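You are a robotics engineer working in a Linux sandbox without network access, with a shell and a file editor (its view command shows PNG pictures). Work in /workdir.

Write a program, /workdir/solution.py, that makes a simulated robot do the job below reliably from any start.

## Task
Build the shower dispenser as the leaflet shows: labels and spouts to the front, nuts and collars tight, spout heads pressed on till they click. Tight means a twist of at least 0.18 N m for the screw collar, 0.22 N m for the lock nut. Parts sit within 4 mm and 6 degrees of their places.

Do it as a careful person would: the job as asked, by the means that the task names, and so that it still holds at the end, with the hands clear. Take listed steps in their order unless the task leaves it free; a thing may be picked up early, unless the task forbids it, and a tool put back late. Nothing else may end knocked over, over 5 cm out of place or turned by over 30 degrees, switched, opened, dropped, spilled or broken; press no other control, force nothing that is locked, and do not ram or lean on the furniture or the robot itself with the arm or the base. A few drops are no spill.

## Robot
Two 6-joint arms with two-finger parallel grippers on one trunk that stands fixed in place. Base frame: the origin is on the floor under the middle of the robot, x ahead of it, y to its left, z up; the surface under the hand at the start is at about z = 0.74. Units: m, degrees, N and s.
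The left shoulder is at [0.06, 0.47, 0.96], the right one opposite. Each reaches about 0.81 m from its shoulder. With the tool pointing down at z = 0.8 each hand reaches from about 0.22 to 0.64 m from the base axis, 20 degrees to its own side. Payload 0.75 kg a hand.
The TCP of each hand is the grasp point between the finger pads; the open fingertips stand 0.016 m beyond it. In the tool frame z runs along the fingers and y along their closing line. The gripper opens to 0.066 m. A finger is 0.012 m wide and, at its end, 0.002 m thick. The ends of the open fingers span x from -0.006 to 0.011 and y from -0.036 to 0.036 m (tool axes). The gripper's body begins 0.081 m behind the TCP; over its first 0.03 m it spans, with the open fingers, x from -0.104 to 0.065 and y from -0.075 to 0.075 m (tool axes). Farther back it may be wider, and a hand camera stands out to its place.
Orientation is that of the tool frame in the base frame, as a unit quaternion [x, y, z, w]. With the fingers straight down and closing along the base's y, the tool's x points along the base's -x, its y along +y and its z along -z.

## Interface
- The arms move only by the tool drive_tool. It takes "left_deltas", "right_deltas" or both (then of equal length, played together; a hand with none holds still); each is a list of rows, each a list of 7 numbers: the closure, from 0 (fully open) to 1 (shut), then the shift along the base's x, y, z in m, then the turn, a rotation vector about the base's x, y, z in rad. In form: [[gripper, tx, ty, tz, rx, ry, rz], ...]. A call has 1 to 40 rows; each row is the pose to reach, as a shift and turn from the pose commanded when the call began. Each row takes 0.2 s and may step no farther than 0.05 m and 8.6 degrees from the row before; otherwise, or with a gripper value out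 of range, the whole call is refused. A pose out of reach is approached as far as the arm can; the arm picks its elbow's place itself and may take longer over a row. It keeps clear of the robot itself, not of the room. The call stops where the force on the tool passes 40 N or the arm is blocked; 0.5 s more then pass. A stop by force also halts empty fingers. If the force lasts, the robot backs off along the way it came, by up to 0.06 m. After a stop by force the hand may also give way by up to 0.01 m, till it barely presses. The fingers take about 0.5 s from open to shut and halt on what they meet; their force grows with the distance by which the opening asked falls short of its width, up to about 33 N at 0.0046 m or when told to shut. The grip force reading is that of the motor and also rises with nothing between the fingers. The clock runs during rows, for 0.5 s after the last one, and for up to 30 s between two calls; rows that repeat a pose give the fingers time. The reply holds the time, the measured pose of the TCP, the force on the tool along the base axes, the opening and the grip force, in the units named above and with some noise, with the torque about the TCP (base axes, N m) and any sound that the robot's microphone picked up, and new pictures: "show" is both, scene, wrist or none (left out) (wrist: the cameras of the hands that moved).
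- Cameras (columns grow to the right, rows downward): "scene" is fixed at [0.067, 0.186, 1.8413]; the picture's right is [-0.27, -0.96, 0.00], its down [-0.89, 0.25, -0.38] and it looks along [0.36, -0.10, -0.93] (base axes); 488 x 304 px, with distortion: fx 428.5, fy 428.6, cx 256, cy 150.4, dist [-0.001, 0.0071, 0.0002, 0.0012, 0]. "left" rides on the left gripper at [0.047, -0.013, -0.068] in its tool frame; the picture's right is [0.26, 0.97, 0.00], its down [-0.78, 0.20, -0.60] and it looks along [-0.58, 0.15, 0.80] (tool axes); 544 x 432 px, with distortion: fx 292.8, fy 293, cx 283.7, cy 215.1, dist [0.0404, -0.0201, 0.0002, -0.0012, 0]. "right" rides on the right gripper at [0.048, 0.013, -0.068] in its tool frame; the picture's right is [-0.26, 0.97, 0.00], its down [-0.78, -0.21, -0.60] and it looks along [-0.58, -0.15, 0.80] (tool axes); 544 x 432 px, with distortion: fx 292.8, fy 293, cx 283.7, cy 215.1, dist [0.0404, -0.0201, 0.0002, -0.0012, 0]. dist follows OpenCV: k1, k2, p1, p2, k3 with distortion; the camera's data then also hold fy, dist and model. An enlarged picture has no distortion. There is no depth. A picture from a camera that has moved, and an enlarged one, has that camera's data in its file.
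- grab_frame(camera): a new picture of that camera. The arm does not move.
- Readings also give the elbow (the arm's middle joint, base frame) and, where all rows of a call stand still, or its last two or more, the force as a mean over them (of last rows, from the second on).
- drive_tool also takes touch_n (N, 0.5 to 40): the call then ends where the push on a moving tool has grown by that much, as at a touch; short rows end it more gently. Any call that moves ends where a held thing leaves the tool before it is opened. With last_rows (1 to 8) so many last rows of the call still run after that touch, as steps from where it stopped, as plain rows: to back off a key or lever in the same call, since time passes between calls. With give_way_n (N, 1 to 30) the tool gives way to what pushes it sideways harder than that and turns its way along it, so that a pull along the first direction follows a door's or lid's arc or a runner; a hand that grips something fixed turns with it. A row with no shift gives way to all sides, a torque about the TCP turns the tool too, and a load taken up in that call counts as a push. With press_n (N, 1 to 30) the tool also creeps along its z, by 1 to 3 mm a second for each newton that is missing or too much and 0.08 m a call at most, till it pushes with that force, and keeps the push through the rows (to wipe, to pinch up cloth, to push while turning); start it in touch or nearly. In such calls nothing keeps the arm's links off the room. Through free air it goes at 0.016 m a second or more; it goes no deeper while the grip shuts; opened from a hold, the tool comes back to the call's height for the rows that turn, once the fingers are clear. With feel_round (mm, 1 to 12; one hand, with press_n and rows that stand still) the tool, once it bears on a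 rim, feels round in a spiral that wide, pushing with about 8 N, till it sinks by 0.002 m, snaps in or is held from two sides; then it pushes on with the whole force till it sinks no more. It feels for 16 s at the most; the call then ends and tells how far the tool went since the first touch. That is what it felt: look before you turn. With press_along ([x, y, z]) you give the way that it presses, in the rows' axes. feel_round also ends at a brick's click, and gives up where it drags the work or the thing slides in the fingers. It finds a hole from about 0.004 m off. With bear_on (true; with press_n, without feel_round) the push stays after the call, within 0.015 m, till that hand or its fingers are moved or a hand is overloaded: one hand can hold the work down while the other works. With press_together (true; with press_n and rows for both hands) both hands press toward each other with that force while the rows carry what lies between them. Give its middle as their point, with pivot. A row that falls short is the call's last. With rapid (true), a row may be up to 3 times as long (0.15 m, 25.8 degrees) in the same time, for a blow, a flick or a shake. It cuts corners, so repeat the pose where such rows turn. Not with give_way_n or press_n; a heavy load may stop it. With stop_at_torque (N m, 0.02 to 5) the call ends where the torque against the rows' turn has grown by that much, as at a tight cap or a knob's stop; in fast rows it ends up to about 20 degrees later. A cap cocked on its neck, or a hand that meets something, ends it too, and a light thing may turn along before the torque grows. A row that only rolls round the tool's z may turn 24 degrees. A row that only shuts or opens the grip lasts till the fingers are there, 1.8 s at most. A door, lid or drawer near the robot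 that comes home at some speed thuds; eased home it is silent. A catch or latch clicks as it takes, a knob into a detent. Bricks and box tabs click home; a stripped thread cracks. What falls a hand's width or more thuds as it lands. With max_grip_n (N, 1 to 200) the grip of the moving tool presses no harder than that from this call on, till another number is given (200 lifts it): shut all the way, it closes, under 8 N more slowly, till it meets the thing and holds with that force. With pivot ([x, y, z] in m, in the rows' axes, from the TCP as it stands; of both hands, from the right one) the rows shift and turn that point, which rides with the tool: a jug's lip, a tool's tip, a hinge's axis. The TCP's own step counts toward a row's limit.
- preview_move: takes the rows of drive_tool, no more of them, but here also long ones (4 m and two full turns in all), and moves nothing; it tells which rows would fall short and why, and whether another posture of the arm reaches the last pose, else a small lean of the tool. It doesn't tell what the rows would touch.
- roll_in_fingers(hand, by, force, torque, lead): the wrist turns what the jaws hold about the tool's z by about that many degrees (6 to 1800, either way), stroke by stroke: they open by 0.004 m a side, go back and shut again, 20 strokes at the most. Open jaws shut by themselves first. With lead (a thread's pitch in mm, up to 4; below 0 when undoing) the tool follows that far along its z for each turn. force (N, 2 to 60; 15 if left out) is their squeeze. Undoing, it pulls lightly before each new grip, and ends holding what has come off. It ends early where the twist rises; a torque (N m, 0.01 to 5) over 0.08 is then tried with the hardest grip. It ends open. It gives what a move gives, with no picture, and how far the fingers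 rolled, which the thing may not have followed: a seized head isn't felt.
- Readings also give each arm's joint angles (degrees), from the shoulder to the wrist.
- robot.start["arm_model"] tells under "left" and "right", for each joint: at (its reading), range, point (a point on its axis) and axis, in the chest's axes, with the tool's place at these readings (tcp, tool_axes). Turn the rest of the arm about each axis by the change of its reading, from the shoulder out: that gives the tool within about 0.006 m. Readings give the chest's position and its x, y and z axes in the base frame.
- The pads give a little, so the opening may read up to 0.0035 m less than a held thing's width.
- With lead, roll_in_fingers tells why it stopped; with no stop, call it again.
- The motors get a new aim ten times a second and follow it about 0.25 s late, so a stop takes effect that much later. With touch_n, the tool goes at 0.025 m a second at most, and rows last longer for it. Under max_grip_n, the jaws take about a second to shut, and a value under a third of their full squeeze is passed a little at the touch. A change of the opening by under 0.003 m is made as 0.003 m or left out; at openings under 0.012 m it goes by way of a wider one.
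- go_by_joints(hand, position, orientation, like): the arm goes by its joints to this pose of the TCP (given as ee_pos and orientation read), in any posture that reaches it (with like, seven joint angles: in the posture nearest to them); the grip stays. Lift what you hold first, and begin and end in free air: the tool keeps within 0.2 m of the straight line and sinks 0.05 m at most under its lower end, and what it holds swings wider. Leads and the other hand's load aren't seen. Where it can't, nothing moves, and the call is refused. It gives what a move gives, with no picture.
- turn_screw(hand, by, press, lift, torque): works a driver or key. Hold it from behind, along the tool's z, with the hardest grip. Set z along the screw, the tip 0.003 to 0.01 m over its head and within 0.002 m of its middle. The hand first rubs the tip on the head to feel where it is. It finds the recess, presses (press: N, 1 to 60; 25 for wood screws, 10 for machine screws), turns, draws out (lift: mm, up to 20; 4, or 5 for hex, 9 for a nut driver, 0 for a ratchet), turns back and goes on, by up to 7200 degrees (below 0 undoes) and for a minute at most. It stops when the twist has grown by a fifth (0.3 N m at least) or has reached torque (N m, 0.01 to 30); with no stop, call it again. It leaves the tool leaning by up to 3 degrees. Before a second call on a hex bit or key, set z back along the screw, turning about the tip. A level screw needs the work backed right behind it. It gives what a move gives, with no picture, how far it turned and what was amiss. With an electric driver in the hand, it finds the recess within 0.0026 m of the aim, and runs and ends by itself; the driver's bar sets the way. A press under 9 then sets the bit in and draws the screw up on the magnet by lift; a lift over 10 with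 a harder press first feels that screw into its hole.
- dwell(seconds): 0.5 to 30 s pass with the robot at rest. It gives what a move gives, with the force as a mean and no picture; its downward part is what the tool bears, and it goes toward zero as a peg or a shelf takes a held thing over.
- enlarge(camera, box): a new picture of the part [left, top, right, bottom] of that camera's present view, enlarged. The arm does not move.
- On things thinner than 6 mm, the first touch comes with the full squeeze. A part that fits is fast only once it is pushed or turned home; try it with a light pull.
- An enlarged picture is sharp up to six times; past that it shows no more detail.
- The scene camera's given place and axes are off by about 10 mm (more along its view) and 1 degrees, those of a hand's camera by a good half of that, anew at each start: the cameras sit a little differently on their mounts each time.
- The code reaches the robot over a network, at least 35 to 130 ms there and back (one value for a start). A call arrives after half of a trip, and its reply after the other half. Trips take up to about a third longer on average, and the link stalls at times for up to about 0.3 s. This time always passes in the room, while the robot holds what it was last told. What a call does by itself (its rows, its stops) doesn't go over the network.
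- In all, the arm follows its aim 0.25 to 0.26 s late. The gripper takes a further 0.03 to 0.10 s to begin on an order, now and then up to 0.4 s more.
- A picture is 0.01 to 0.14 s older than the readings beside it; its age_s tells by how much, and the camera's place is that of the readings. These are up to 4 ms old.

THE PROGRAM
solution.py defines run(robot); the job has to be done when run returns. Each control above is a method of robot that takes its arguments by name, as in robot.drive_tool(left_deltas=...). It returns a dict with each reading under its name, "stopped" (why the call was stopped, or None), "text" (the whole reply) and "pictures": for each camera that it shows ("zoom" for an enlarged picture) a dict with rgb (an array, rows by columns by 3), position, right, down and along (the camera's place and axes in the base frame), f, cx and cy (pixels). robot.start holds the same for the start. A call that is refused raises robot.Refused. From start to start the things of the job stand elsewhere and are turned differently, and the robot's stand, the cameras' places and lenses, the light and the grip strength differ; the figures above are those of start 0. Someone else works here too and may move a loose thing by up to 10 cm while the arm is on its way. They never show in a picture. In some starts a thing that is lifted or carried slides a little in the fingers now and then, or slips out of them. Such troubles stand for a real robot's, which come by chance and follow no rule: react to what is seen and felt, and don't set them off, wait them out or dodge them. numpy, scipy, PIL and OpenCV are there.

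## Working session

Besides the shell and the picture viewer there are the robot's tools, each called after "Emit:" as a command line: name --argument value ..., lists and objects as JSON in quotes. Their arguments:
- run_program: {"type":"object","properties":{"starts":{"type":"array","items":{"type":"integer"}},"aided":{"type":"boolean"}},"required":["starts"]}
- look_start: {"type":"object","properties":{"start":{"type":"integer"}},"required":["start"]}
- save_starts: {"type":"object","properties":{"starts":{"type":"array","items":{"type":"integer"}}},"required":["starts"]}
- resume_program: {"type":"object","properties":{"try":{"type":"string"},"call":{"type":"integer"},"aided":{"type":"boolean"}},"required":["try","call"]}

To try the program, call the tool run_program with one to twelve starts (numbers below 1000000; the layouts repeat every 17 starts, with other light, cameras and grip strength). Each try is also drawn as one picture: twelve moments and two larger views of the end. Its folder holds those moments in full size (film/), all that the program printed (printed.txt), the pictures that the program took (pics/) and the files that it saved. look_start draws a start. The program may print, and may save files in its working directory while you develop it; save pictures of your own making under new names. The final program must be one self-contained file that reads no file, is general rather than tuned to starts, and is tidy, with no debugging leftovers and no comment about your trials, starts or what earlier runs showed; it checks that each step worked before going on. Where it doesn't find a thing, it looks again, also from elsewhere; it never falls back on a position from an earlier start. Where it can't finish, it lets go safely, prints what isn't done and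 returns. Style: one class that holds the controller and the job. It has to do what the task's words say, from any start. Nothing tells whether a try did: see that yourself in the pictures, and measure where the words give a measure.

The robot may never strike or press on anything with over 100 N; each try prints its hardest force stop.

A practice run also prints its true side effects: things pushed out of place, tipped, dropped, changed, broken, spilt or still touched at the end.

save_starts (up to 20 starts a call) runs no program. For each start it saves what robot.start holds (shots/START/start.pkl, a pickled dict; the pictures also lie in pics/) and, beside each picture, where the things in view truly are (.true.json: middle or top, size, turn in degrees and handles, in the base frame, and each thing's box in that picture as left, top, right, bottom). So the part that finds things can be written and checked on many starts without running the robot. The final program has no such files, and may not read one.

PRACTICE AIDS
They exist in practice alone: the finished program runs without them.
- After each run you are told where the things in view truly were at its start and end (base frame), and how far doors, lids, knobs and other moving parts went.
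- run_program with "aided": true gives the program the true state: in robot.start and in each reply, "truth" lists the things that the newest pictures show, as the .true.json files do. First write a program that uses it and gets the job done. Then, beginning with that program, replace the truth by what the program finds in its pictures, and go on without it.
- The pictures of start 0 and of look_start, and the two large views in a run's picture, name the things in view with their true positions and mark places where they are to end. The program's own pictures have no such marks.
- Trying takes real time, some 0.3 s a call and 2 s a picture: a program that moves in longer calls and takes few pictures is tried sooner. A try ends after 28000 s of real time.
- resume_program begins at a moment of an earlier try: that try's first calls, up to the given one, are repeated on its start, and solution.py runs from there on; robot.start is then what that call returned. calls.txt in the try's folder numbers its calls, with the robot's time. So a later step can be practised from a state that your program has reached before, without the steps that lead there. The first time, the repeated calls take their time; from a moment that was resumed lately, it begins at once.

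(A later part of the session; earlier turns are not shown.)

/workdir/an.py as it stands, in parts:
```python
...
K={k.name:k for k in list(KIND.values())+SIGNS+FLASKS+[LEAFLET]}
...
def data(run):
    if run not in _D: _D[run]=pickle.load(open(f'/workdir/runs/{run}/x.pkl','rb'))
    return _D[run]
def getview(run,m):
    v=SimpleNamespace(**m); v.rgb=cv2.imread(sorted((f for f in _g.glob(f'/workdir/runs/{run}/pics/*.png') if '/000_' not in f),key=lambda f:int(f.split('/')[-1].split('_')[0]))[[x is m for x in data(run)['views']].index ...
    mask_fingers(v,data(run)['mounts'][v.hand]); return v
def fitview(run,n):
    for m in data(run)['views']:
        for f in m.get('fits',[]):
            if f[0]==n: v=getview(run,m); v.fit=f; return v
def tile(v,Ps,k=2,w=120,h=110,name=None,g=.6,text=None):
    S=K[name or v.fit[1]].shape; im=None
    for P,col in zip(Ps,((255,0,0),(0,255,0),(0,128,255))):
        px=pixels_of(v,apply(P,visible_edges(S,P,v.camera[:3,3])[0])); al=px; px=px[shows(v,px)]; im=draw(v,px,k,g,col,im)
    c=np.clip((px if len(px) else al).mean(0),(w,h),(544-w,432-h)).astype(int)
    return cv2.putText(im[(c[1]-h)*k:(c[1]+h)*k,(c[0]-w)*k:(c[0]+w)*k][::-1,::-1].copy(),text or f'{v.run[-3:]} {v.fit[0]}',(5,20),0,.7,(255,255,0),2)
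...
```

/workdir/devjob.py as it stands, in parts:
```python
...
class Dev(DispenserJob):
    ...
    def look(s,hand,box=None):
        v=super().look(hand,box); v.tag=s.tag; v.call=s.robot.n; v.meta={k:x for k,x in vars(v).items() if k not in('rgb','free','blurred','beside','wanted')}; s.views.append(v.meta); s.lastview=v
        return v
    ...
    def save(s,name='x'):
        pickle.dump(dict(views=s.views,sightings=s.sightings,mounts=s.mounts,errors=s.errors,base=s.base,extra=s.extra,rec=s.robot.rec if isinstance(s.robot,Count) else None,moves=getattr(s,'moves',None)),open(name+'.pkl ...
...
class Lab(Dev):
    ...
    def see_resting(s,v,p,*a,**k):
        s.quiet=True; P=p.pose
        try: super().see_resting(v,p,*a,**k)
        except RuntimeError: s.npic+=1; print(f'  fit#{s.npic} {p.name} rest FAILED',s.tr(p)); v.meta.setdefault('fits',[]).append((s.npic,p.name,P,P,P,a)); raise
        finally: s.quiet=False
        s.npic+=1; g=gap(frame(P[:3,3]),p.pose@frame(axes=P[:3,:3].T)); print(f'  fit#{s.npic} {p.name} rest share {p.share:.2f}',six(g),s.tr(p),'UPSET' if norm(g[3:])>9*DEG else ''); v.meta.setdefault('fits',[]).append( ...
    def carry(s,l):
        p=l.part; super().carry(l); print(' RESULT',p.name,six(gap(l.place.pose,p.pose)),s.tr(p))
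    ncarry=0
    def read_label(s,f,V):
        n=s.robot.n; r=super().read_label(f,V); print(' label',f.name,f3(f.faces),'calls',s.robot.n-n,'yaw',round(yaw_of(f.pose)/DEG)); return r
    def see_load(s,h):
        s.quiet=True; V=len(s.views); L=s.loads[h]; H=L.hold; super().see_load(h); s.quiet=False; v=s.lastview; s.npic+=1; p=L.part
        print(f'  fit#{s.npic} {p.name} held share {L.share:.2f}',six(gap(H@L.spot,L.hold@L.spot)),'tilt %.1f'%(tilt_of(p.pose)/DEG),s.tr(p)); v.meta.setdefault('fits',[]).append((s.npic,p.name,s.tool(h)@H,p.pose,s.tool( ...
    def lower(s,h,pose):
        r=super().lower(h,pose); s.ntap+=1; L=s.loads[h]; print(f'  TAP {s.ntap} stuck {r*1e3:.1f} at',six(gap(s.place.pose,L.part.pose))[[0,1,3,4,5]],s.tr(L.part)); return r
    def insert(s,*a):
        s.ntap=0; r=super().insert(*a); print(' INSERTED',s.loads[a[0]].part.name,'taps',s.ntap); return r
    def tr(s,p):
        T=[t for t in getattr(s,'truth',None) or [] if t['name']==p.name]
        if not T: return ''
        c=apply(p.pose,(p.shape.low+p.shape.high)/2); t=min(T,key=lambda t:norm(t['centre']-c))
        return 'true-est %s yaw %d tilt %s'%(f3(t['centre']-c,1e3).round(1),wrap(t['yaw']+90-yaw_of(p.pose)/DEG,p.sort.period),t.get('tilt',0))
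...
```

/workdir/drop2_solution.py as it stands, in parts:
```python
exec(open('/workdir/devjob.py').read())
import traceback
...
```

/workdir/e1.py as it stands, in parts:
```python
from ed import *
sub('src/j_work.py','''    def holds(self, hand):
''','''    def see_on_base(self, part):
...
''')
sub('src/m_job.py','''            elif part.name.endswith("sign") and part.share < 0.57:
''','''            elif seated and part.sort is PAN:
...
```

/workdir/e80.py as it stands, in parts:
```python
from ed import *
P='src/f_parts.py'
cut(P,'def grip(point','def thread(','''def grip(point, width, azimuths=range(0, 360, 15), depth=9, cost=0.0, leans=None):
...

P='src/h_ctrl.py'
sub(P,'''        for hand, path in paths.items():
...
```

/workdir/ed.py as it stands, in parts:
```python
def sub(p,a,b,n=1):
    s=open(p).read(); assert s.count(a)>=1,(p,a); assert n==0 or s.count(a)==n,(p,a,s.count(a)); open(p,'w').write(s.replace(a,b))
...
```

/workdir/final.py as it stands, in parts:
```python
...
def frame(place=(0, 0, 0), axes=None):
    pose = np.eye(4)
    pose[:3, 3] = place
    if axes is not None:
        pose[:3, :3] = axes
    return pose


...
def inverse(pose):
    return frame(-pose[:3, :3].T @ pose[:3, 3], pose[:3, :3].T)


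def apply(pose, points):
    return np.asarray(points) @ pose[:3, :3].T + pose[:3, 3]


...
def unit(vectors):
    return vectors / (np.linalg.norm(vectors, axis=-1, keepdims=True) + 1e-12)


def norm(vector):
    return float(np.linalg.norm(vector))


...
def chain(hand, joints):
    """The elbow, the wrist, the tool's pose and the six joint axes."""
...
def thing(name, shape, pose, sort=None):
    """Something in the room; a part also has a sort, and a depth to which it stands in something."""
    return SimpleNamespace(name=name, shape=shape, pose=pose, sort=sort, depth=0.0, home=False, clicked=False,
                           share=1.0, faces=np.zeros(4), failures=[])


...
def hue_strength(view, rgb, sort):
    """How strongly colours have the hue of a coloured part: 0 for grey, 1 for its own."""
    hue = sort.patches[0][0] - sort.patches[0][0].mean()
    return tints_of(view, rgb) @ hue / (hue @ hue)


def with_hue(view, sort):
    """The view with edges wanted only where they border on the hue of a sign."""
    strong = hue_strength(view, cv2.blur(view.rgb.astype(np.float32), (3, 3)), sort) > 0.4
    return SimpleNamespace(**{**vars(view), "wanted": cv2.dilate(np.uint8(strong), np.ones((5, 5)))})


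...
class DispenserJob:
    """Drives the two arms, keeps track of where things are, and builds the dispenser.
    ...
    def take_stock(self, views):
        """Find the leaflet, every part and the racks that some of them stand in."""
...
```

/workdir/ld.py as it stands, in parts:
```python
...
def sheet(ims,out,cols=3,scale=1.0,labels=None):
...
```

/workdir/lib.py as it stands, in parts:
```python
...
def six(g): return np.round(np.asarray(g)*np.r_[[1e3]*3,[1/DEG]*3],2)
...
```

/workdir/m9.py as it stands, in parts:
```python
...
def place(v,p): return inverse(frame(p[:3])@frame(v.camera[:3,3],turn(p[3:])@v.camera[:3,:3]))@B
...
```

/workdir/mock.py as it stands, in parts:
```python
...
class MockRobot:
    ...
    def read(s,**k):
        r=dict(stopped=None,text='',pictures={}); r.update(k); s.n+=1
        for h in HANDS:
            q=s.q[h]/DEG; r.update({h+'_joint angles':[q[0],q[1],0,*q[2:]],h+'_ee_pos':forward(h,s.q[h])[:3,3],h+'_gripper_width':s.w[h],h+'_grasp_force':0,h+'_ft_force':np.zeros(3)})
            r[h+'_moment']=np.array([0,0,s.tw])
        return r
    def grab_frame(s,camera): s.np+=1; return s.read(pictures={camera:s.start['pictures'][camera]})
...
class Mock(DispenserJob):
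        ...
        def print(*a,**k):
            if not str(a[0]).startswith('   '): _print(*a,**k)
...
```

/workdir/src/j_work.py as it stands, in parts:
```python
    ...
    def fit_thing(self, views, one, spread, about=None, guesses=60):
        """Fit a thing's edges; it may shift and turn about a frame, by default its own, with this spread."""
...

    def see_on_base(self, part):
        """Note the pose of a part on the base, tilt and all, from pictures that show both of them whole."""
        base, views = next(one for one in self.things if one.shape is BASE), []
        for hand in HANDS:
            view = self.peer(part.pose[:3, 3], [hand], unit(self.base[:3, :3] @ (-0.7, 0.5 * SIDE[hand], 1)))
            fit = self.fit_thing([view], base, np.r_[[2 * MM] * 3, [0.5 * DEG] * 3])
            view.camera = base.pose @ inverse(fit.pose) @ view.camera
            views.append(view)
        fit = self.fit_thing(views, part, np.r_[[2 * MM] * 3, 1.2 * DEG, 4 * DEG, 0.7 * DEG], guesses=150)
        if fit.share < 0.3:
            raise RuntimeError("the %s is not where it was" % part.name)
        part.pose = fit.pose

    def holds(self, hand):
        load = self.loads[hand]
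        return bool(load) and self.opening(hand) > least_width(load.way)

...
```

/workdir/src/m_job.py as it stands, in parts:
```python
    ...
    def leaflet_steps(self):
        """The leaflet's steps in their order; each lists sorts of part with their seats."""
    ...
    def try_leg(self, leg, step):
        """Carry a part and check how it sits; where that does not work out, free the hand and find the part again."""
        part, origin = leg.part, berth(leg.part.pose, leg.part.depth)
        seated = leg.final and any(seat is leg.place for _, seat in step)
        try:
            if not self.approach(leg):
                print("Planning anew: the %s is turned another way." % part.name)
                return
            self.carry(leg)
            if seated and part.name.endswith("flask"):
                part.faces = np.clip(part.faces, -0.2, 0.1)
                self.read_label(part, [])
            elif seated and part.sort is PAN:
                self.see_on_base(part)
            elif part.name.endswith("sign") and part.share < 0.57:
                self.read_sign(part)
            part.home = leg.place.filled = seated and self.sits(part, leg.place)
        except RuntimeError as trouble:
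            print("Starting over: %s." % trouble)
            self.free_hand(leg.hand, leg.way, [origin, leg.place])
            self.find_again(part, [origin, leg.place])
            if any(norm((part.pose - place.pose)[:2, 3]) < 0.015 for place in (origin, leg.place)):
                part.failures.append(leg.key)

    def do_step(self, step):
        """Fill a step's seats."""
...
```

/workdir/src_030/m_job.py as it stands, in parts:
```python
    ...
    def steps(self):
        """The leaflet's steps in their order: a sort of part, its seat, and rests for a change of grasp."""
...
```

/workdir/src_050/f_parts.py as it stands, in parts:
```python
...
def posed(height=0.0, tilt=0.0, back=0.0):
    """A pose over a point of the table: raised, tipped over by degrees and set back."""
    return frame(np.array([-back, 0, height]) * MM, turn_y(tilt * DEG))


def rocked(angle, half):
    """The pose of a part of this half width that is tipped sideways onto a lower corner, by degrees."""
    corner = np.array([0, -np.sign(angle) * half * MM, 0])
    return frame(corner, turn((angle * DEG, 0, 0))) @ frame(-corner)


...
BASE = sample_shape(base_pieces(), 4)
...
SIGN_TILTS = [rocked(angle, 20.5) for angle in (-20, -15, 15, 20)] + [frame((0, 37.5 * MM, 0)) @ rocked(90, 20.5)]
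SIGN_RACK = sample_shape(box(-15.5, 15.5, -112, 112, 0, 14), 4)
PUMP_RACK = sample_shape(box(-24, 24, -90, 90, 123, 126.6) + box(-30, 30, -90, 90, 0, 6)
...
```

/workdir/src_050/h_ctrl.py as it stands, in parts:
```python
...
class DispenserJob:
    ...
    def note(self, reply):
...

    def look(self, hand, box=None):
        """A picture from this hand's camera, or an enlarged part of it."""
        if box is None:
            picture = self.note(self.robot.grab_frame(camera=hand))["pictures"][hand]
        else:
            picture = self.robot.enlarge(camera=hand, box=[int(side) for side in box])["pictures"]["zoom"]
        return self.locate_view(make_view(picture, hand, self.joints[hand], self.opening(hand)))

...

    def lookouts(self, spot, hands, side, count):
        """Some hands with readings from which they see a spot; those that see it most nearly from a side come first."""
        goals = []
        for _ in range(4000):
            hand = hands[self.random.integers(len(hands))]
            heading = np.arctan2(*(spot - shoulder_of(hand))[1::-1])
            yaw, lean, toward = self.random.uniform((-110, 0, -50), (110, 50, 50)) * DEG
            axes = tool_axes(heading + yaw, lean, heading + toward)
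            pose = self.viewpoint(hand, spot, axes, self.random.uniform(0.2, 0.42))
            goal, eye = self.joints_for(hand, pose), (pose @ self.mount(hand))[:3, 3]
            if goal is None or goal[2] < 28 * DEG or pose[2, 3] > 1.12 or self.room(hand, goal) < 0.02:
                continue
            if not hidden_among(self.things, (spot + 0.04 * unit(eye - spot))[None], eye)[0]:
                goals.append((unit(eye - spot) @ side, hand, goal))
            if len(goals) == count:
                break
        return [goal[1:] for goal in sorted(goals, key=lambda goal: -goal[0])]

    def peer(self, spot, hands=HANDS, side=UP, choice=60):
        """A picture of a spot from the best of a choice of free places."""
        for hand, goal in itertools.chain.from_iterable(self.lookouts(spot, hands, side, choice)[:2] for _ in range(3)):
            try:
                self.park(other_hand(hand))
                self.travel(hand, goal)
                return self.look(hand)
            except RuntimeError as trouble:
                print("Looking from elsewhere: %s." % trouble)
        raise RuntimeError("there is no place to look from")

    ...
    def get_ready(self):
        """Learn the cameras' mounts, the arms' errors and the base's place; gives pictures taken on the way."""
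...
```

```bash
cd /workdir; cat > e2.py <<'E'
from ed import *
s=open('src/j_work.py').read()
a=s.index('    def see_on_base'); b=s.index('    def holds(')
s=s[:a]+'''    def see_on_base(self, part, poses):
        """Note which of these poses a part has on the base, from near pictures that show them both."""
        base, views, fits = next(one for one in self.things if one.shape is BASE), [], []
        for hand in HANDS:
            side = unit(base.pose[:3, :3] @ (-0.7, 0.5 * SIDE[hand], 1))
            view = self.peer(part.pose[:3, 3], [hand], side, farthest=0.3)
            fit = self.fit_thing([view], base, np.r_[[2 * MM] * 3, [0.5 * DEG] * 3])
            view.camera = base.pose @ inverse(fit.pose) @ view.camera
            views.append(view)
        for pose in poses:
            part.pose = pose
            fits.append(self.fit_thing(views, part, [1.5 * MM, 1.5 * MM, 0.3 * MM, 0.1 * DEG, 0.4 * DEG, 0.5 * DEG]))
        fit = max(fits, key=lambda each: each.share)
        part.pose = fit.pose
        if fit.share < 0.3:
            raise RuntimeError("the %s is not where it was" % part.name)

'''+s[b:]
open('src/j_work.py','w').write(s)
sub('src/m_job.py','self.see_on_base(part)','self.see_on_base(part, [leg.place.pose @ perch for perch in PAN_PERCHES])')
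sub('src/f_parts.py','''SIGN_RACK =''','''PAN_PERCHES = [posed(), posed(6), posed(3, 7.7, 2), posed(3, -7.7, -2)] + [
    frame((0, side * 3 * MM, 0)) @ rocked(side * 1.75, 100) for side in (-1, 1)]
SIGN_RACK =''')
sub('src/h_ctrl.py','def lookouts(self, spot, hands, side, count):','def lookouts(self, spot, hands, side, count, farthest):')
sub('src/h_ctrl.py','self.random.uniform(0.2, 0.42))','self.random.uniform(0.2, farthest))')
sub('src/h_ctrl.py','''    def peer(self, spot, hands=HANDS, side=UP, choice=60):
        """A picture of a spot from the best of a choice of free places."""
        for hand, goal in itertools.chain.from_iterable(self.lookouts(spot, hands, side, choice)[:2] for _ in range(3)):
''','''    def peer(self, spot, hands=HANDS, side=UP, choice=60, farthest=0.42):
        """A picture of a spot from the best of a choice of free places."""
        choices = (self.lookouts(spot, hands, side, choice, reach)[:2] for reach in (farthest, 0.42, 0.42))
        for hand, goal in itertools.chain.from_iterable(choices):
''')
sub('src/h_ctrl.py','''    def look(self, hand, box=None):
        """A picture from this hand's camera, or an enlarged part of it."""
        if box is None:
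            picture = self.note(self.robot.grab_frame(camera=hand))["pictures"][hand]
        else:
            picture = self.robot.enlarge(camera=hand, box=[int(side) for side in box])["pictures"]["zoom"]
''','''    def look(self, hand):
        picture = self.note(self.robot.grab_frame(camera=hand))["pictures"][hand]
''')
sub('devjob.py','v=super().look(hand,box);','v=super().look(hand);')
sub('devjob.py','''    ncarry=0
''','''    ncarry=0
    def see_on_base(s,p,P):
        super().see_on_base(p,P); print(' ONBASE',six(gap(P[0],p.pose)),s.tr(p))
''')
E
python e2.py; cat > solution.py <<'E'
exec(open('/workdir/devjob.py').read())
import traceback
def run(robot):
    j=Lab(robot)
    try:
        j.take_stock(j.get_ready()); j.steps=j.leaflet_steps(); j.do_step(j.steps[0]); j.do_step(j.steps[1]); print('DONE',j.robot.n,round(time.time()-j.t0))
    except Exception: print(traceback.format_exc())
    finally: j.save()
E
python -c "
exec(open('/workdir/devjob.py').read())
for P in PAN_PERCHES: print(apply(P,np.array([(x,y,0) for x in (-23,23) for y in (-100,100)])*MM).round(4)[:,[0,1,2]].ravel()*1e3)
"; for d in 238 225 241 253 240 232; do echo == $d; grep -E "^CARRY|Starting|Planning|Looking" runs/050_start$d/log.txt | sed -e 's/CARRY //' -e 's/ span.*//' | cut -c1-60 | tr '\n' ';'; echo; done
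```

```text
[ -23. -100.    0.  -23.  100.    0.   23. -100.    0.   23.  100.    0.]
[ -23. -100.    6.  -23.  100.    6.   23. -100.    6.   23.  100.    6.]
[ -24.8 -100.     6.1  -24.8  100.     6.1   20.8 -100.    -0.1   20.8  100.    -0.1]
[ -20.8 -100.    -0.1  -20.8  100.    -0.1   24.8 -100.     6.1   24.8  100.     6.1]
[ -23.  -102.9    6.1  -23.    97.     0.    23.  -102.9    6.1   23.    97.     0. ]
[-23.  -97.    0.  -23.  102.9   6.1  23.  -97.    0.   23.  102.9   6.1]
== 238
Looking on: there is no place to look from.;drip pan l g2 lean0 az270>90 c0.6;drip grid l g6 lean10 az90>270 c2.2;drip grid l g6 lean0 az270>90 c1.2;body wash sign l g5 lean-15 az90>90 c1.6;conditioner sign l g5 lean0 az90>90 c1.2;shampoo sign l g5 lean0 az90>90 c1.2;body wash flask l g48 lean-25 az90>90 c2.2;conditioner flask l g48 lean10 az270>270 c1.6;shampoo flask l g48 lean-5 az90>90 c1.5;locking yoke l g44 lean0 az180>180 c6.7;locking yoke l g48 lean-10 az90>90 c0.9;lock nut r g27 lean-12 az0>75 c11.2;lock nut l g27 lean30 az285>337.5 c5.7;lock nut r g27 lean-12 az45>37.5 c3.6;pump insert r g14 lean40 az345>60 c2.8;pump insert r g14 lean30 az345>60 c1.8;pump insert r g14 lean20 az345>30 c1.3;screw collar r g34 lean0 az270>270 c11.0;screw collar l g34 lean30 az225>15.0 c5.6;screw collar r g34 lean20 az105>90.0 c6.4;screw collar r g34 lean20 az330>127.5 c4.7;spout head r g27 lean0 az30>30 c8.4;Starting over: the spout head is not where it was.;spout head r g27 lean50 az24>24 c4.7;spout head r g27 lean10 az180>180 c6.9;spout head r g27 lean-25 az204>204 c1.5;spout head r g27 lean30 az336>336 c2.3;
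== 225
drip pan l g2 lean-5 az270>90 c0.8;drip grid l g6 lean-10 az270>270 c1.8;drip grid l g6 lean0 az270>270 c1.2;body wash sign l g5 lean0 az270>270 c1.2;conditioner sign l g5 lean0 az270>270 c1.2;shampoo sign l g5 lean0 az270>270 c1.2;body wash flask l g48 lean0 az90>90 c1.5;conditioner flask l g48 lean-5 az90>90 c1.5;shampoo flask l g48 lean0 az270>270 c1.5;locking yoke l g44 lean0 az180>180 c6.6;locking yoke l g48 lean0 az270>270 c0.8;lock nut l g27 lean-25 az30>127.5 c4.1;lock nut r g27 lean20 az180>120.0 c4.3;pump insert r g14 lean30 az105>60 c8.0;pump insert l g14 lean10 az0>225 c1.1;pump insert r g14 lean50 az75>75 c3.8;pump insert r g14 lean30 az90>60 c2.4;screw collar l g34 lean-40 az135>120.0 c7.4;screw collar r g34 lean10 az45>105 c9.6;screw collar l g34 lean0 az60>315.0 c4.0;screw collar r g34 lean40 az345>105.0 c6.5;spout head l g27 lean20 az216>216 c2.5;spout head l g27 lean30 az348>348 c2.2;spout head r g27 lean-25 az204>204 c2.7;
== 241
screw collar r g34 lean4 az150>165 c13.3;drip pan l g2 lean-30 az270>90 c2.5;drip grid l g6 lean-35 az270>90 c3.7;body wash sign l g5 lean-20 az90>90 c12.1;body wash sign r g41 lean35 az0>0 c4.1;Starting over: the body wash sign does not go into its place;body wash sign r g41 lean50 az180>0 c18.8;conditioner sign l g5 lean-20 az270>90 c11.0;conditioner sign r g5 lean30 az270>90 c3.0;shampoo sign l g41 lean30 az0>0 c3.6;body wash flask l g26 lean40 az225>225 c15.6;body wash flask r g48 lean20 az90>90 c2.1;conditioner flask r g48 lean35 az0>0 c5.7;shampoo flask l g48 lean-40 az180>180 c3.9;locking yoke r g48 lean-25 az90>270 c1.9;Starting over: the right arm was stopped on its way.;locking yoke r g48 lean25 az270>90 c3.0;lock nut r g27 lean0 az45>60 c10.9;lock nut l g27 lean30 az60>22.5 c5.5;lock nut r g27 lean0 az30>52.5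 c3.6;pump insert r g14 lean40 az45>45 c2.6;pump insert r g14 lean30 az330>45 c1.8;pump insert r g14 lean20 az345>30 c1.3;screw collar r g34 lean40 az150>37.5 c12.4;screw collar r g34 lean20 az315>75.0 c6.6;screw collar r g34 lean20 az45>112.5 c4.7;spout head r g27 lean-40 az192>192 c2.5;spout head r g27 lean-25 az192>192 c1.5;spout head r g27 lean-12 az180>180 c1.2;
== 253
drip pan l g2 lean-5 az270>90 c0.7;drip grid l g6 lean-10 az270>90 c1.4;body wash sign l g5 lean-25 az90>90 c2.4;conditioner sign l g5 lean-10 az90>90 c1.4;shampoo sign l g5 lean-15 az90>90 c1.5;body wash flask l g48 lean-35 az90>90 c3.6;body wash flask r g48 lean-15 az180>180 c1.8;conditioner flask l g48 lean-20 az270>270 c8.1;conditioner flask l g48 lean-20 az90>90 c2.0;shampoo flask l g48 lean5 az270>270 c1.5;locking yoke l g48 lean-20 az90>90 c1.5;lock nut r g27 lean-12 az75>180 c9.2;lock nut l g27 lean0 az15>90.0 c3.7;lock nut r g27 lean10 az180>112.5 c3.9;pump insert r g14 lean50 az105>45 c4.2;pump insert r g14 lean40 az105>60 c2.5;pump insert r g14 lean20 az105>45 c1.6;screw collar r g34 lean-12 az165>345 c9.7;screw collar l g34 lean10 az150>37.5 c4.1;Starting over: the screw collar is not where it was.;screw collar l g34 lean10 az210>37.5 c4.1;screw collar r g34 lean10 az105>75 c11.4;screw collar l g34 lean20 az15>360.0 c5.7;screw collar r g34 lean20 az330>105.0 c5.1;spout head r g27 lean50 az24>24 c6.2;spout head l g27 lean10 az336>336 c0.9;spout head r g27 lean-12 az330>330 c7.0;spout head l g27 lean20 az336>336 c1.5;spout head r g27 lean20 az0>0 c1.7;
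== 240
drip pan l g2 lean-5 az270>90 c0.7;drip grid l g38 lean-15 az0>0 c10.1;drip grid l g6 lean-5 az90>90 c1.3;body wash sign l g5 lean-15 az270>90 c1.6;conditioner sign l g5 lean-5 az270>90 c1.2;shampoo sign l g5 lean0 az270>270 c1.2;body wash flask l g48 lean-20 az90>90 c2.2;conditioner flask l g48 lean-5 az90>90 c1.5;shampoo flask l g48 lean0 az270>270 c1.5;locking yoke l g48 lean-5 az270>90 c0.9;lock nut r g27 lean-40 az315>345 c12.1;lock nut l g27 lean0 az345>45.0 c3.6;lock nut r g27 lean10 az180>45.0 c3.7;pump insert r g14 lean40 az330>60 c3.3;pump insert r g14 lean30 az135>60 c1.8;pump insert r g14 lean20 az135>60 c1.3;screw collar r g34 lean-40 az270>135 c12.4;Starting over: the screw collar does not go into its place.;screw collar r g34 lean40 az75>105 c14.8;screw collar l g34 lean0 az255>352.5 c4.9;screw collar r g34 lean20 az300>82.5 c7.5;screw collar r g34 lean10 az60>120.0 c4.3;spout head r g27 lean-40 az204>204 c3.7;spout head r g27 lean30 az12>12 c2.2;spout head r g27 lean-12 az180>180 c1.1;
== 232
drip pan l g2 lean-10 az270>90 c0.8;drip grid l g6 lean0 az270>90 c1.3;body wash sign l g5 lean-15 az270>90 c1.7;conditioner sign l g5 lean0 az270>90 c1.2;shampoo sign l g5 lean0 az270>270 c1.2;body wash flask l g48 lean-15 az270>270 c7.5;body wash flask r g48 lean-5 az270>270 c1.5;conditioner flask l g48 lean10 az270>270 c1.6;shampoo flask l g48 lean10 az180>180 c1.8;locking yoke l g48 lean-10 az270>90 c0.9;lock nut r g27 lean0 az45>105 c9.2;lock nut l g27 lean-12 az60>97.5 c3.6;lock nut r g27 lean10 az195>112.5 c3.7;pump insert r g14 lean50 az60>75 c3.5;pump insert r g14 lean30 az120>45 c1.8;pump insert r g14 lean20 az105>45 c1.3;screw collar r g34 lean0 az120>15 c9.8;screw collar l g34 lean10 az330>82.5 c4.4;screw collar r g34 lean30 az345>105.0 c5.9;screw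 collar r g34 lean20 az315>120.0 c4.4;spout head r g27 lean40 az24>24 c4.4;Starting over: out of the right arm's reach.;spout head r g27 lean0 az330>330 c6.5;spout head l g27 lean10 az330>330 c1.2;spout head r g27 lean30 az12>12 c2.0;spout head r g27 lean10 az156>156 c6.4;spout head r g27 lean-12 az204>204 c1.0;
```

```bash
cd /workdir; show(){ python - "$1" "$2" <<'E'
import sys,re
txt=open('/workdir/runs/050_start%s/log.txt'%sys.argv[1]).read().split('== MARK')
for b in txt:
    if sys.argv[2] in b:
        L=[re.sub(r'(fit#\d+) [a-z ]+ (rest|held) share',r'\1 \2',re.sub(r' +',' ',l)).replace('true-est','TE')[:130] for l in b.splitlines() if not re.match(r'   (\d+ glide|tw)',l)]
        print('\n'.join(L if len(L)<26 else L[:14]+['...']+L[-11:])); print()
E
}; show 239 "missed"; show 240 "does not go"; show 241 "does not go"; show 232 "out of the"
```

```text
 c01 143 real 731 cpu 85 sim 284
CARRY drip grid l g6 lean40 az270>270 c4.2 span to [-80.1 0. 10. ]
 fit#7 rest 0.87 [ 0.36 0.66 0.34 0. 0. -0.11] TE [ 5.3 -0.2 0.7] yaw 0 tilt 0 
 fingers {'left': (22, 0.0217, 0.0)}
 fit#8 rest 0.57 [-4.01 -4.64 0.79 -0. -0. -0.41] TE [ -4.7 -45.6 -0.1] yaw 0 tilt 0 
 fit#9 rest 0.66 [-3.34 0.57 0.35 0. 0. 0.03] TE [ -1.4 -46.1 -0.5] yaw 0 tilt 0 
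 fingers {'left': (0, 0.0, 26.2)}
Starting over: the fingers missed the drip grid.
 fingers {'left': (14, 0.014, 0.1)}
 cand drip grid ['0.46/0.81', '0.32/0.70', '0.15/0.60', '0.00/0.24'] [249.52 178.73 738.97] -8 0

 c16 680 real 2799 cpu 181 sim 1547
CARRY screw collar r g34 lean-40 az270>135 c12.4 span 0.05 to [-188.35 140.48 0. ]
 fingers {'right': (50, 0.0496, 0.0)}
 fit#87 rest 0.79 [-0.15 0.97 0.69 0. 0. -0. ] TE [-56.4 84.2 -1.6] yaw 1 tilt 0 
 fit#88 rest 0.82 [ 0.06 -0.44 0.58 0. -0. -0. ] TE [-56.5 84.6 -2.1] yaw 1 tilt 0 
 fingers {'right': (0, 0.033, 26.1)}
 fit#89 held 0.83 [-0.65 -1.02 0.67 -0.11 -0.03 0. ] tilt 0.6 TE [-57.5 84.6 -16. ] yaw 1 tilt 0
 fit#90 held 0.85 [ 0.06 0.02 0.14 -0. -0.06 0. ] tilt 0.5 TE [ 133.8 -384.3 -10.2] yaw -5 tilt 0
 TAP 1 stuck 3.9 at [ 0.15 -2.65 -0.33 -0.92 -134.87] TE [ 131.2 -385.6 -4.1] yaw -5 tilt 0
 fit#91 held 0.85 [-0. -0. -0.02 -0.01 0.01 0. ] tilt 0.6 TE [ 131.8 -384. -17.2] yaw -5 tilt 0
 TAP 2 stuck 9.5 at [ 0.77 -3.91 -0.02 -0.86 -135.19] TE [ 131. -387. -9.6] yaw -4 tilt 0
Starting over: the screw collar does not go into its place.
 fit#92 held 0.81 [ 0.01 -0.02 -0.13 -0.01 0.08 0. ] tilt 0.8 TE [-57.8 82.3 -18.2] yaw 1 tilt 0
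 TAP 1 stuck 1.5 at [-454.32 348.17 -0.34 -0.47 -155.55] TE [-57.4 84. -2.4] yaw 1 tilt 0
 INSERTED screw collar taps 1
 fingers {'right': (42, 0.0418, 0.1)}
 cand screw collar ['0.39/0.69', '0.17/0.68', '0.00/0.19', '0.00/0.17'] [ 445.99 -363. 739.51] 6 0

 c04 198 real 885 cpu 122 sim 370
CARRY body wash sign r g41 lean35 az0>0 c4.1 span to [-42. -72. 22.]
 fingers {'right': (57, 0.0569, 0.1)}
 fit#23 rest 0.64 [0.16 0.88 0.61 0. 0. 0.42] TE [-1. -3.8 0.4] yaw 0 tilt 0 
 fit#24 rest 0.72 [-0.23 -0.05 0.49 0. 0. -0.28] TE [-0.8 -3.8 -0.1] yaw 0 tilt 0 
 fingers {'right': (0, 0.04, 33.3)}
 fit#25 held 0.58 [ -0.12 -0.72 -7.68 -0.01 -23.44 -0.15] tilt 23.2 TE [-2.9 -4. 7.2] yaw 0 tilt 0
 fit#26 held 0.70 [-0.02 0.05 0.04 -0.01 -0.2 0.17] tilt 0.3 TE [-0.3 -3.2 7.6] yaw 0 tilt 23
Starting over: the body wash sign does not go into its place.
 fit#27 held 0.64 [-0.01 -0.1 -0.06 -0.02 -0.08 -0.1 ] tilt 0.2 TE [-2.8 -3.9 7.9] yaw 0 tilt 24
 TAP 1 stuck -3.2 at [-127.37 -330.67 -0.25 0.05 -96.92] TE [-2.7 -3.5 8.2] yaw 0 tilt 23
 INSERTED body wash sign taps 1
 fingers {'right': (49, 0.049, 0.1)}
 cand body wash sign ['0.45/0.63', '0.00/0.17', '0.00/0.24', '0.00/0.00', '0.00/0.30', '0.00/0.21', '0.00/0.25', '0.00/0.24', '0.0
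 fit#28 rest 0.58 [-0.09 -0.09 -0.5 0. -0. 0.13] TE [-2.6 -2.4 0.6] yaw -4 tilt 90 

 c20 854 real 3562 cpu 210 sim 1923
CARRY spout head r g27 lean40 az24>24 c4.4 span to [ 0. 72. 160.3]
 fingers {'right': (43, 0.0418, 0.0)}
 fit#107 rest 0.71 [ 1.28 0.31 -0.3 -0. -0. -0.18] TE [-9.4 -2.2 1.7] yaw -1 tilt 0 
 fit#108 rest 0.63 [ 0.02 -0.09 -0.26 -0. 0. 0.1 ] TE [-9.5 -2.1 2. ] yaw -1 tilt 0 
 fingers {'right': (0, 0.0256, 29.9)}
 fit#109 held 0.57 [-0.02 -0.78 0.02 -0.01 -0.77 -0.49] tilt 0.8 TE [-9.9 -1.8 1.4] yaw 0 tilt 1
 fit#110 held 0.61 [-1.09 0. 0.35 0.03 -1.69 -1.05] tilt 1.9 TE [-5.8 -1.1 -1.9] yaw 0 tilt 1
 TAP 1 stuck 8.0 at [ 2.12 0.36 0.76 -0.92 -0.12] TE [-5.1 -0.7 -0.9] yaw 0 tilt 1
Starting over: out of the right arm's reach.
 fit#111 held 0.57 [-0.53 -0. -0.05 0.04 3.15 -0.58] tilt 2.8 TE [-10.5 -1.2 1. ] yaw 0 tilt 5
 TAP 1 stuck 0.1 at [-135.21 -357.38 0.39 0.31 142.97] TE [-10.5 -0.9 1.4] yaw 0 tilt 1
 INSERTED spout head taps 1
 fingers {'right': (35, 0.0355, 0.1)}
 cand spout head ['0.48/0.77', '0.18/0.72', '0.00/0.22', '0.00/0.17'] [ 308.68 -251.28 741.8 ] 143 0
```

```bash
cd /workdir; cat > t102.py <<'E'
exec(open('/workdir/an.py').read().split("if __name__")[0])
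L=[]
for n in (24,25,26):
    v=fitview('050_start241',n); L.append(tile(v,[v.fit[3],v.fit[2]],3,100,90))
sheet(L,'v/a.png',3,.9)
E
python t102.py; grep -h -B3 "sign held" runs/04[5-9]_*/log.txt runs/050_*/log.txt | grep "sign held" | awk '{for(i=1;i<=NF;i++) if($i=="tilt"){ if($(i+1)>6) print; break}}' | sed -e 's/  */ /g' | cut -c1-170 | head -20; grep -h "CARRY.*sign" runs/048_*/log.txt runs/050_*/log.txt | grep -o " g[0-9]* " | sort | uniq -c
```

```text
 fit#12 body wash sign held share 0.59 [-0.01 -0.03 0.56 0.1 0.14 -0.07] tilt 15.0 true-est [-2.5 6.5 -1. ] yaw 0 tilt 15
 fit#21 conditioner sign held share 0.46 [-0.32 -0.09 -0.02 0.07 -0.08 -0.05] tilt 14.9 true-est [-2.1 4.4 0.9] yaw 0 tilt 20
 fit#30 shampoo sign held share 0.76 [-0.79 -2.13 -2.58 -0.75 2.15 0.18] tilt 91.8 true-est [-3.1 5.9 -0.7] yaw 2 tilt 90
 fit#31 shampoo sign held share 0.74 [ 0.83 0.08 0.45 0.23 0.02 -0.04] tilt 89.8 true-est [-1.2 4.9 0.2] yaw 3 tilt 88
 fit#36 shampoo sign held share 0.68 [ 0.31 -0.05 0.11 -0.01 -0.51 -0.11] tilt 90.4 true-est [-1. 5.2 0.8] yaw 36 tilt 90
 fit#37 shampoo sign held share 0.67 [ 0.1 -0. 0.06 -0.02 0. -0.04] tilt 90.1 true-est [-1.3 5.6 1. ] yaw 76 tilt 90
 fit#42 shampoo sign held share 0.82 [-0.29 0.35 -0.13 0.24 0.29 -0.02] tilt 90.3 true-est [-0.8 4.5 0.3] yaw 19 tilt 90
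 fit#43 shampoo sign held share 0.80 [-0.15 -0.05 -0.05 0.01 0.14 0.01] tilt 90.1 true-est [-1.2 5.2 0.7] yaw -50 tilt 90
 fit#47 shampoo sign held share 0.80 [-0.67 -0.26 0.18 -0.03 0.2 0.11] tilt 90.1 true-est [-1. 4.9 0. ] yaw 78 tilt 90
 fit#48 shampoo sign held share 0.82 [ 0.02 0.02 -0.04 -0.02 0.16 -0.06] tilt 90.1 true-est [-1.2 4.6 0.3] yaw -72 tilt 90
 fit#52 shampoo sign held share 0.65 [ 0.42 1.65 0.33 0.2 -0.51 -0.08] tilt 90.4 true-est [-0.8 5.5 1.6] yaw 57 tilt 90
 fit#53 shampoo sign held share 0.55 [-0.65 -0.05 0.12 -0.01 1. 0.04] tilt 89.0 true-est [-1.5 5.6 1.2] yaw 11 tilt 87
 fit#57 shampoo sign held share 0.79 [-0.24 0.9 0.13 -0.02 0.2 0.4 ] tilt 90.2 true-est [-1.6 5.6 0.1] yaw 74 tilt 90
 fit#58 shampoo sign held share 0.81 [-0.01 -0.02 -0.02 0.02 0.12 0.01] tilt 90.2 true-est [-1.1 5. 0.2] yaw -43 tilt 90
 fit#62 shampoo sign held share 0.83 [-0.32 0.34 0.24 0.34 0.29 0.06] tilt 90.1 true-est [-1.2 4.8 0.5] yaw 83 tilt 90
 fit#63 shampoo sign held share 0.72 [ 1.42 -0.02 -0.07 0.02 -3.68 -0.02] tilt 86.3 true-est [-0.7 5.4 -0.2] yaw 6 tilt 85
 fit#67 shampoo sign held share 0.80 [-0.37 0.26 -0.59 0.34 0.25 0.09] tilt 90.2 true-est [-1.1 5.7 0.8] yaw 50 tilt 90
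 fit#68 shampoo sign held share 0.75 [-0.08 -0.03 -0.05 0.01 0.25 0.04] tilt 90.2 true-est [-0.8 5.3 -0. ] yaw -46 tilt 90
 fit#72 shampoo sign held share 0.77 [-0.31 0.07 -0.59 0.07 0.25 0.03] tilt 89.9 true-est [-1.6 4.7 0.7] yaw -75 tilt 89
 fit#73 shampoo sign held share 0.77 [-0.06 0.02 -0.02 -0.01 0.05 -0.05] tilt 90.0 true-est [-1.4 5.1 0.3] yaw 85 tilt 90
      7  g41 
     79  g5 
```

View /workdir/v/a.png

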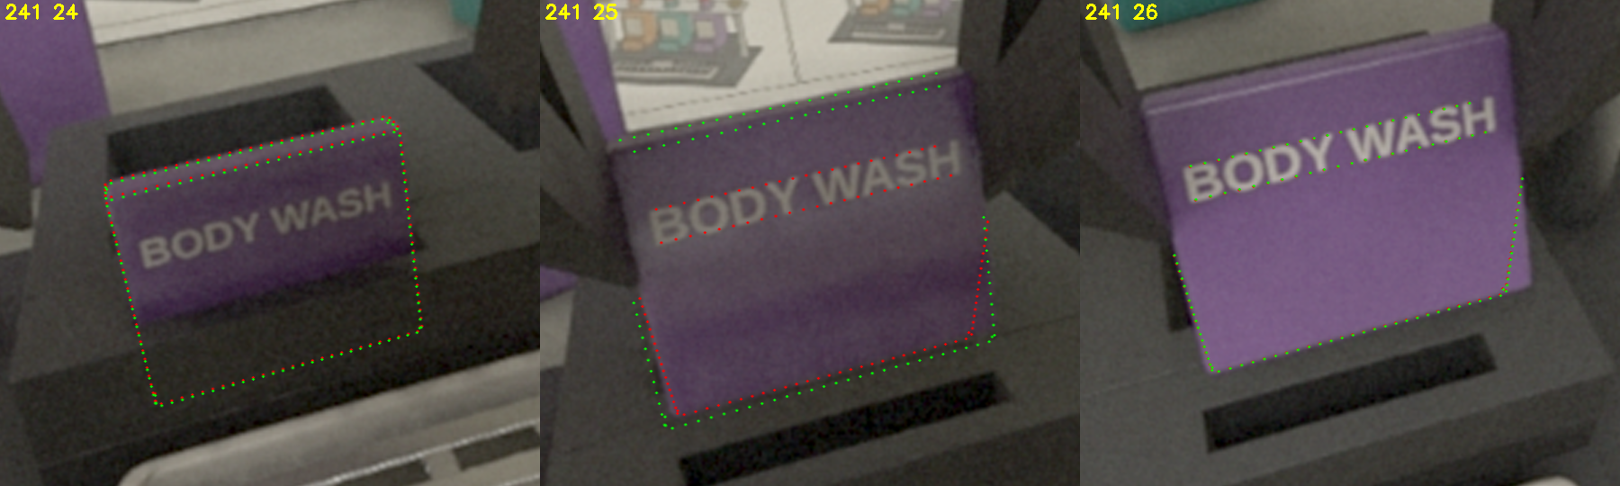

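```bash
cd /workdir; grep -n "def with_hue" -A16 src/*.py; cat > t103.py <<'E'
exec(open('/workdir/an.py').read().split("if __name__")[0])
v=fitview('050_start241',25); sort=K[v.fit[1]]; w=with_hue(v,sort)
a=tile(v,[v.fit[2]],3,100,90); w2=SimpleNamespace(**vars(v)); w2.rgb=(v.rgb*(0.35+0.65*(w.wanted>0)[...,None])).astype(np.uint8); w2.rgb[w.wanted>0,1]+=25; b=tile(w2,[v.fit[2]],3,100,90)
j=DispenserJob.__new__(DispenserJob); p=thing(sort.name,sort.shape,v.fit[2],sort); j.things=[p]
for sh,ti in ((.7,.8),(3.5,4)):
    f=j.fit_thing([v],p,[sh*MM,.3*MM,sh*MM,.25*DEG,ti*DEG,.4*DEG],v.fit[4],100); print(f.share,f.count,six(f.values))
    p.name='x'; f=j.fit_thing([v],p,[sh*MM,.3*MM,sh*MM,.25*DEG,ti*DEG,.4*DEG],v.fit[4],100); print(' nohue',f.share,f.count,six(f.values)); p.name=sort.name
sheet([a,b],'v/a.png',2,.9)
E
python t103.py
```

```text
src/g_find.py:65:def with_hue(view, sort):
src/g_find.py-66-    """The view with edges wanted only where they border on the hue of a sign."""
src/g_find.py-67-    strong = hue_strength(view, cv2.blur(view.rgb.astype(np.float32), (3, 3)), sort) > 0.4
src/g_find.py-68-    return SimpleNamespace(**{**vars(view), "wanted": cv2.dilate(np.uint8(strong), np.ones((5, 5)))})
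src/g_find.py-69-
src/g_find.py-70-
src/g_find.py-71-def fuse_level(views, things, grid, height):
src/g_find.py-72-    """Edge directions (as doubled angles), tints and coverage at one height, from all views together."""
src/g_find.py-73-    total = np.zeros(grid.shape[:2], np.float32)
src/g_find.py-74-    edges, tints = total.astype(np.complex64), np.dstack([total] * 3)
src/g_find.py-75-    for view in views:
src/g_find.py-76-        eye = view.camera[:3, 3]
src/g_find.py-77-        weight = np.minimum(0.3 * (eye[2] - height) / ((eye[2] - height) ** 2 + ((grid - eye[:2]) ** 2).sum(2)), 1) ** 4
src/g_find.py-78-        rows, columns = (np.flatnonzero(weight.max(axis) > 0.03) for axis in (1, 0))
src/g_find.py-79-        if min(len(rows), len(columns)) < 3 or eye[2] < height + 0.03:
src/g_find.py-80-            continue
src/g_find.py-81-        part = np.s_[rows[0]:rows[-1] + 1, columns[0]:columns[-1] + 1]
0.3139950931072235 100 [ 0.61 -0.29  0.7  -0.06 -0.49 -0.04]
 nohue 0.5230323672294617 101 [-0.13 -0.05  1.78  0.02  0.88 -0.03]
0.3880685269832611 102 [ 3.62 -0.28 -0.69 -0.01  2.23 -0.04]
 nohue 0.5660719871520996 100 [-0.18 -0.02  1.87  0.05  1.26 -0.03]
```

View /workdir/v/a.png

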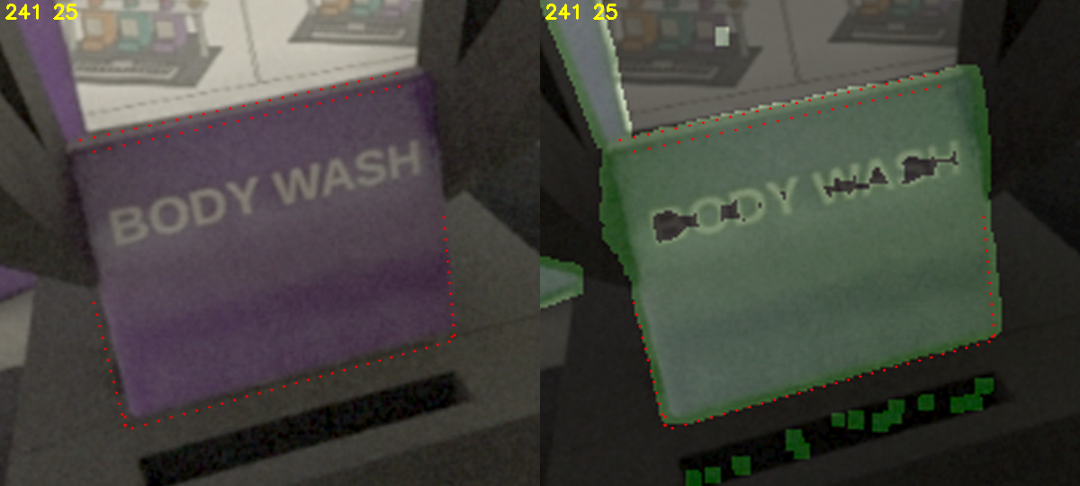

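```bash
cd /workdir; grep -n "with_hue" src/*.py; cat > t104.py <<'E'
exec(open('/workdir/an.py').read().split("if __name__")[0])
from multiprocessing import Pool
def work(run):
    out=[]
    for m in data(run)['views']:
        for f in m.get('fits',[]):
            if not f[1].endswith('sign'): continue
            v=getview(run,m); sort=K[f[1]]; held=len(f[5])==6 and not isinstance(f[5],np.ndarray) and f[5][0]==0
            j=DispenserJob.__new__(DispenserJob); p=thing('x',sort.shape,f[2],sort); j.things=[p,thing('base',BASE,data(run)['base'])]
            strong=hue_strength(v,cv2.blur(v.rgb.astype(np.float32),(3,3)),sort)>0.4; d=norm(f[2][:3,3]-v.camera[:3,3]); R=[]
            for k in (5,int(max(5,3*MM*293/d))//2*2+1):
                v.wanted=cv2.dilate(np.uint8(strong),np.ones((k,k)))
                R.append(j.fit_thing([v],p,[2*MM,.3*MM,2*MM,.25*DEG,2*DEG,.4*DEG],f[4],100) if held else j.fit_thing([v],p,[3*MM,3*MM,.7*MM,.2*DEG,.2*DEG,5*DEG],frame(f[2][:3,3])))
            out.append((run,f[0],held,k,R[0].share,R[1].share,norm((R[0].values-R[1].values)[:3])*1e3,norm((R[0].values-R[1].values)[3:])/DEG))
    return out
if __name__=='__main__':
    runs=[r.split('/')[-1] for r in _g.glob('runs/050_*')+_g.glob('runs/048_*')]
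    O=sum(Pool(6).map(work,runs),[])
    for h in (0,1):
        A=np.array([o[3:] for o in O if o[2]==h]); print(h,len(A),A.mean(0).round(3),'low',(A[:,1]<.51).sum(),(A[:,2]<.51).sum())
    for o in O:
        if o[6]>.7 or o[7]>1.5: print(o[:4],np.round(o[4:],2))
E
timeout 500 python t104.py
```

```text
src/g_find.py:65:def with_hue(view, sort):
src/j_work.py:7:        views = [with_hue(view, one.sort) for view in views] if one.name.endswith("sign") else views
0 254 [5.551 0.619 0.622 0.014 0.01 ] low 85 83
1 206 [7.748 0.582 0.596 0.152 0.081] low 51 42
('050_start233', 15, True, 9) [0.41 0.55 1.89 0.82]
('050_start233', 22, True, 9) [0.24 0.62 1.25 0.37]
('050_start253', 16, True, 7) [0.52 0.59 1.93 1.4 ]
('050_start253', 19, False, 7) [0.47 0.48 1.12 0.01]
('050_start253', 20, True, 7) [0.26 0.3  1.24 0.45]
('050_start238', 21, True, 9) [0.23 0.31 3.08 0.22]
('050_start238', 22, True, 9) [0.57 0.64 3.65 0.55]
('050_start239', 30, True, 7) [0.48 0.5  1.04 1.98]
('050_start258', 29, True, 9) [0.58 0.64 2.07 1.66]
('050_start258', 30, True, 9) [0.55 0.61 1.71 1.13]
('050_start258', 31, True, 9) [0.64 0.64 0.87 0.62]
('048_start219', 15, True, 9) [0.28 0.28 2.39 0.04]
('048_start215', 16, True, 7) [0.55 0.67 2.78 0.35]
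```

```bash
cd /workdir; cat > t105.py <<'E'
exec(open('/workdir/an.py').read().split("if __name__")[0])
L=[]
for run,n in [('050_start233',15),('050_start233',22),('050_start253',16),('050_start238',21),('050_start238',22),('050_start258',29),('048_start215',16),('050_start239',30)]:
    v=fitview(run,n); f=v.fit; sort=K[f[1]]
    j=DispenserJob.__new__(DispenserJob); p=thing('x',sort.shape,f[2],sort); j.things=[p,thing('base',BASE,data(run)['base'])]
    strong=hue_strength(v,cv2.blur(v.rgb.astype(np.float32),(3,3)),sort)>0.4; d=norm(f[2][:3,3]-v.camera[:3,3]); R=[]
    for k in (5,int(max(5,3*MM*293/d))//2*2+1):
        v.wanted=cv2.dilate(np.uint8(strong),np.ones((k,k)))
        R.append(j.fit_thing([v],p,[2*MM,.3*MM,2*MM,.25*DEG,2*DEG,.4*DEG],f[4],100).pose)
    L.append(tile(v,R,3,80,90))
sheet(L,'v/a.png',4,.9)
E
python t105.py
```

```text
(no output)
```

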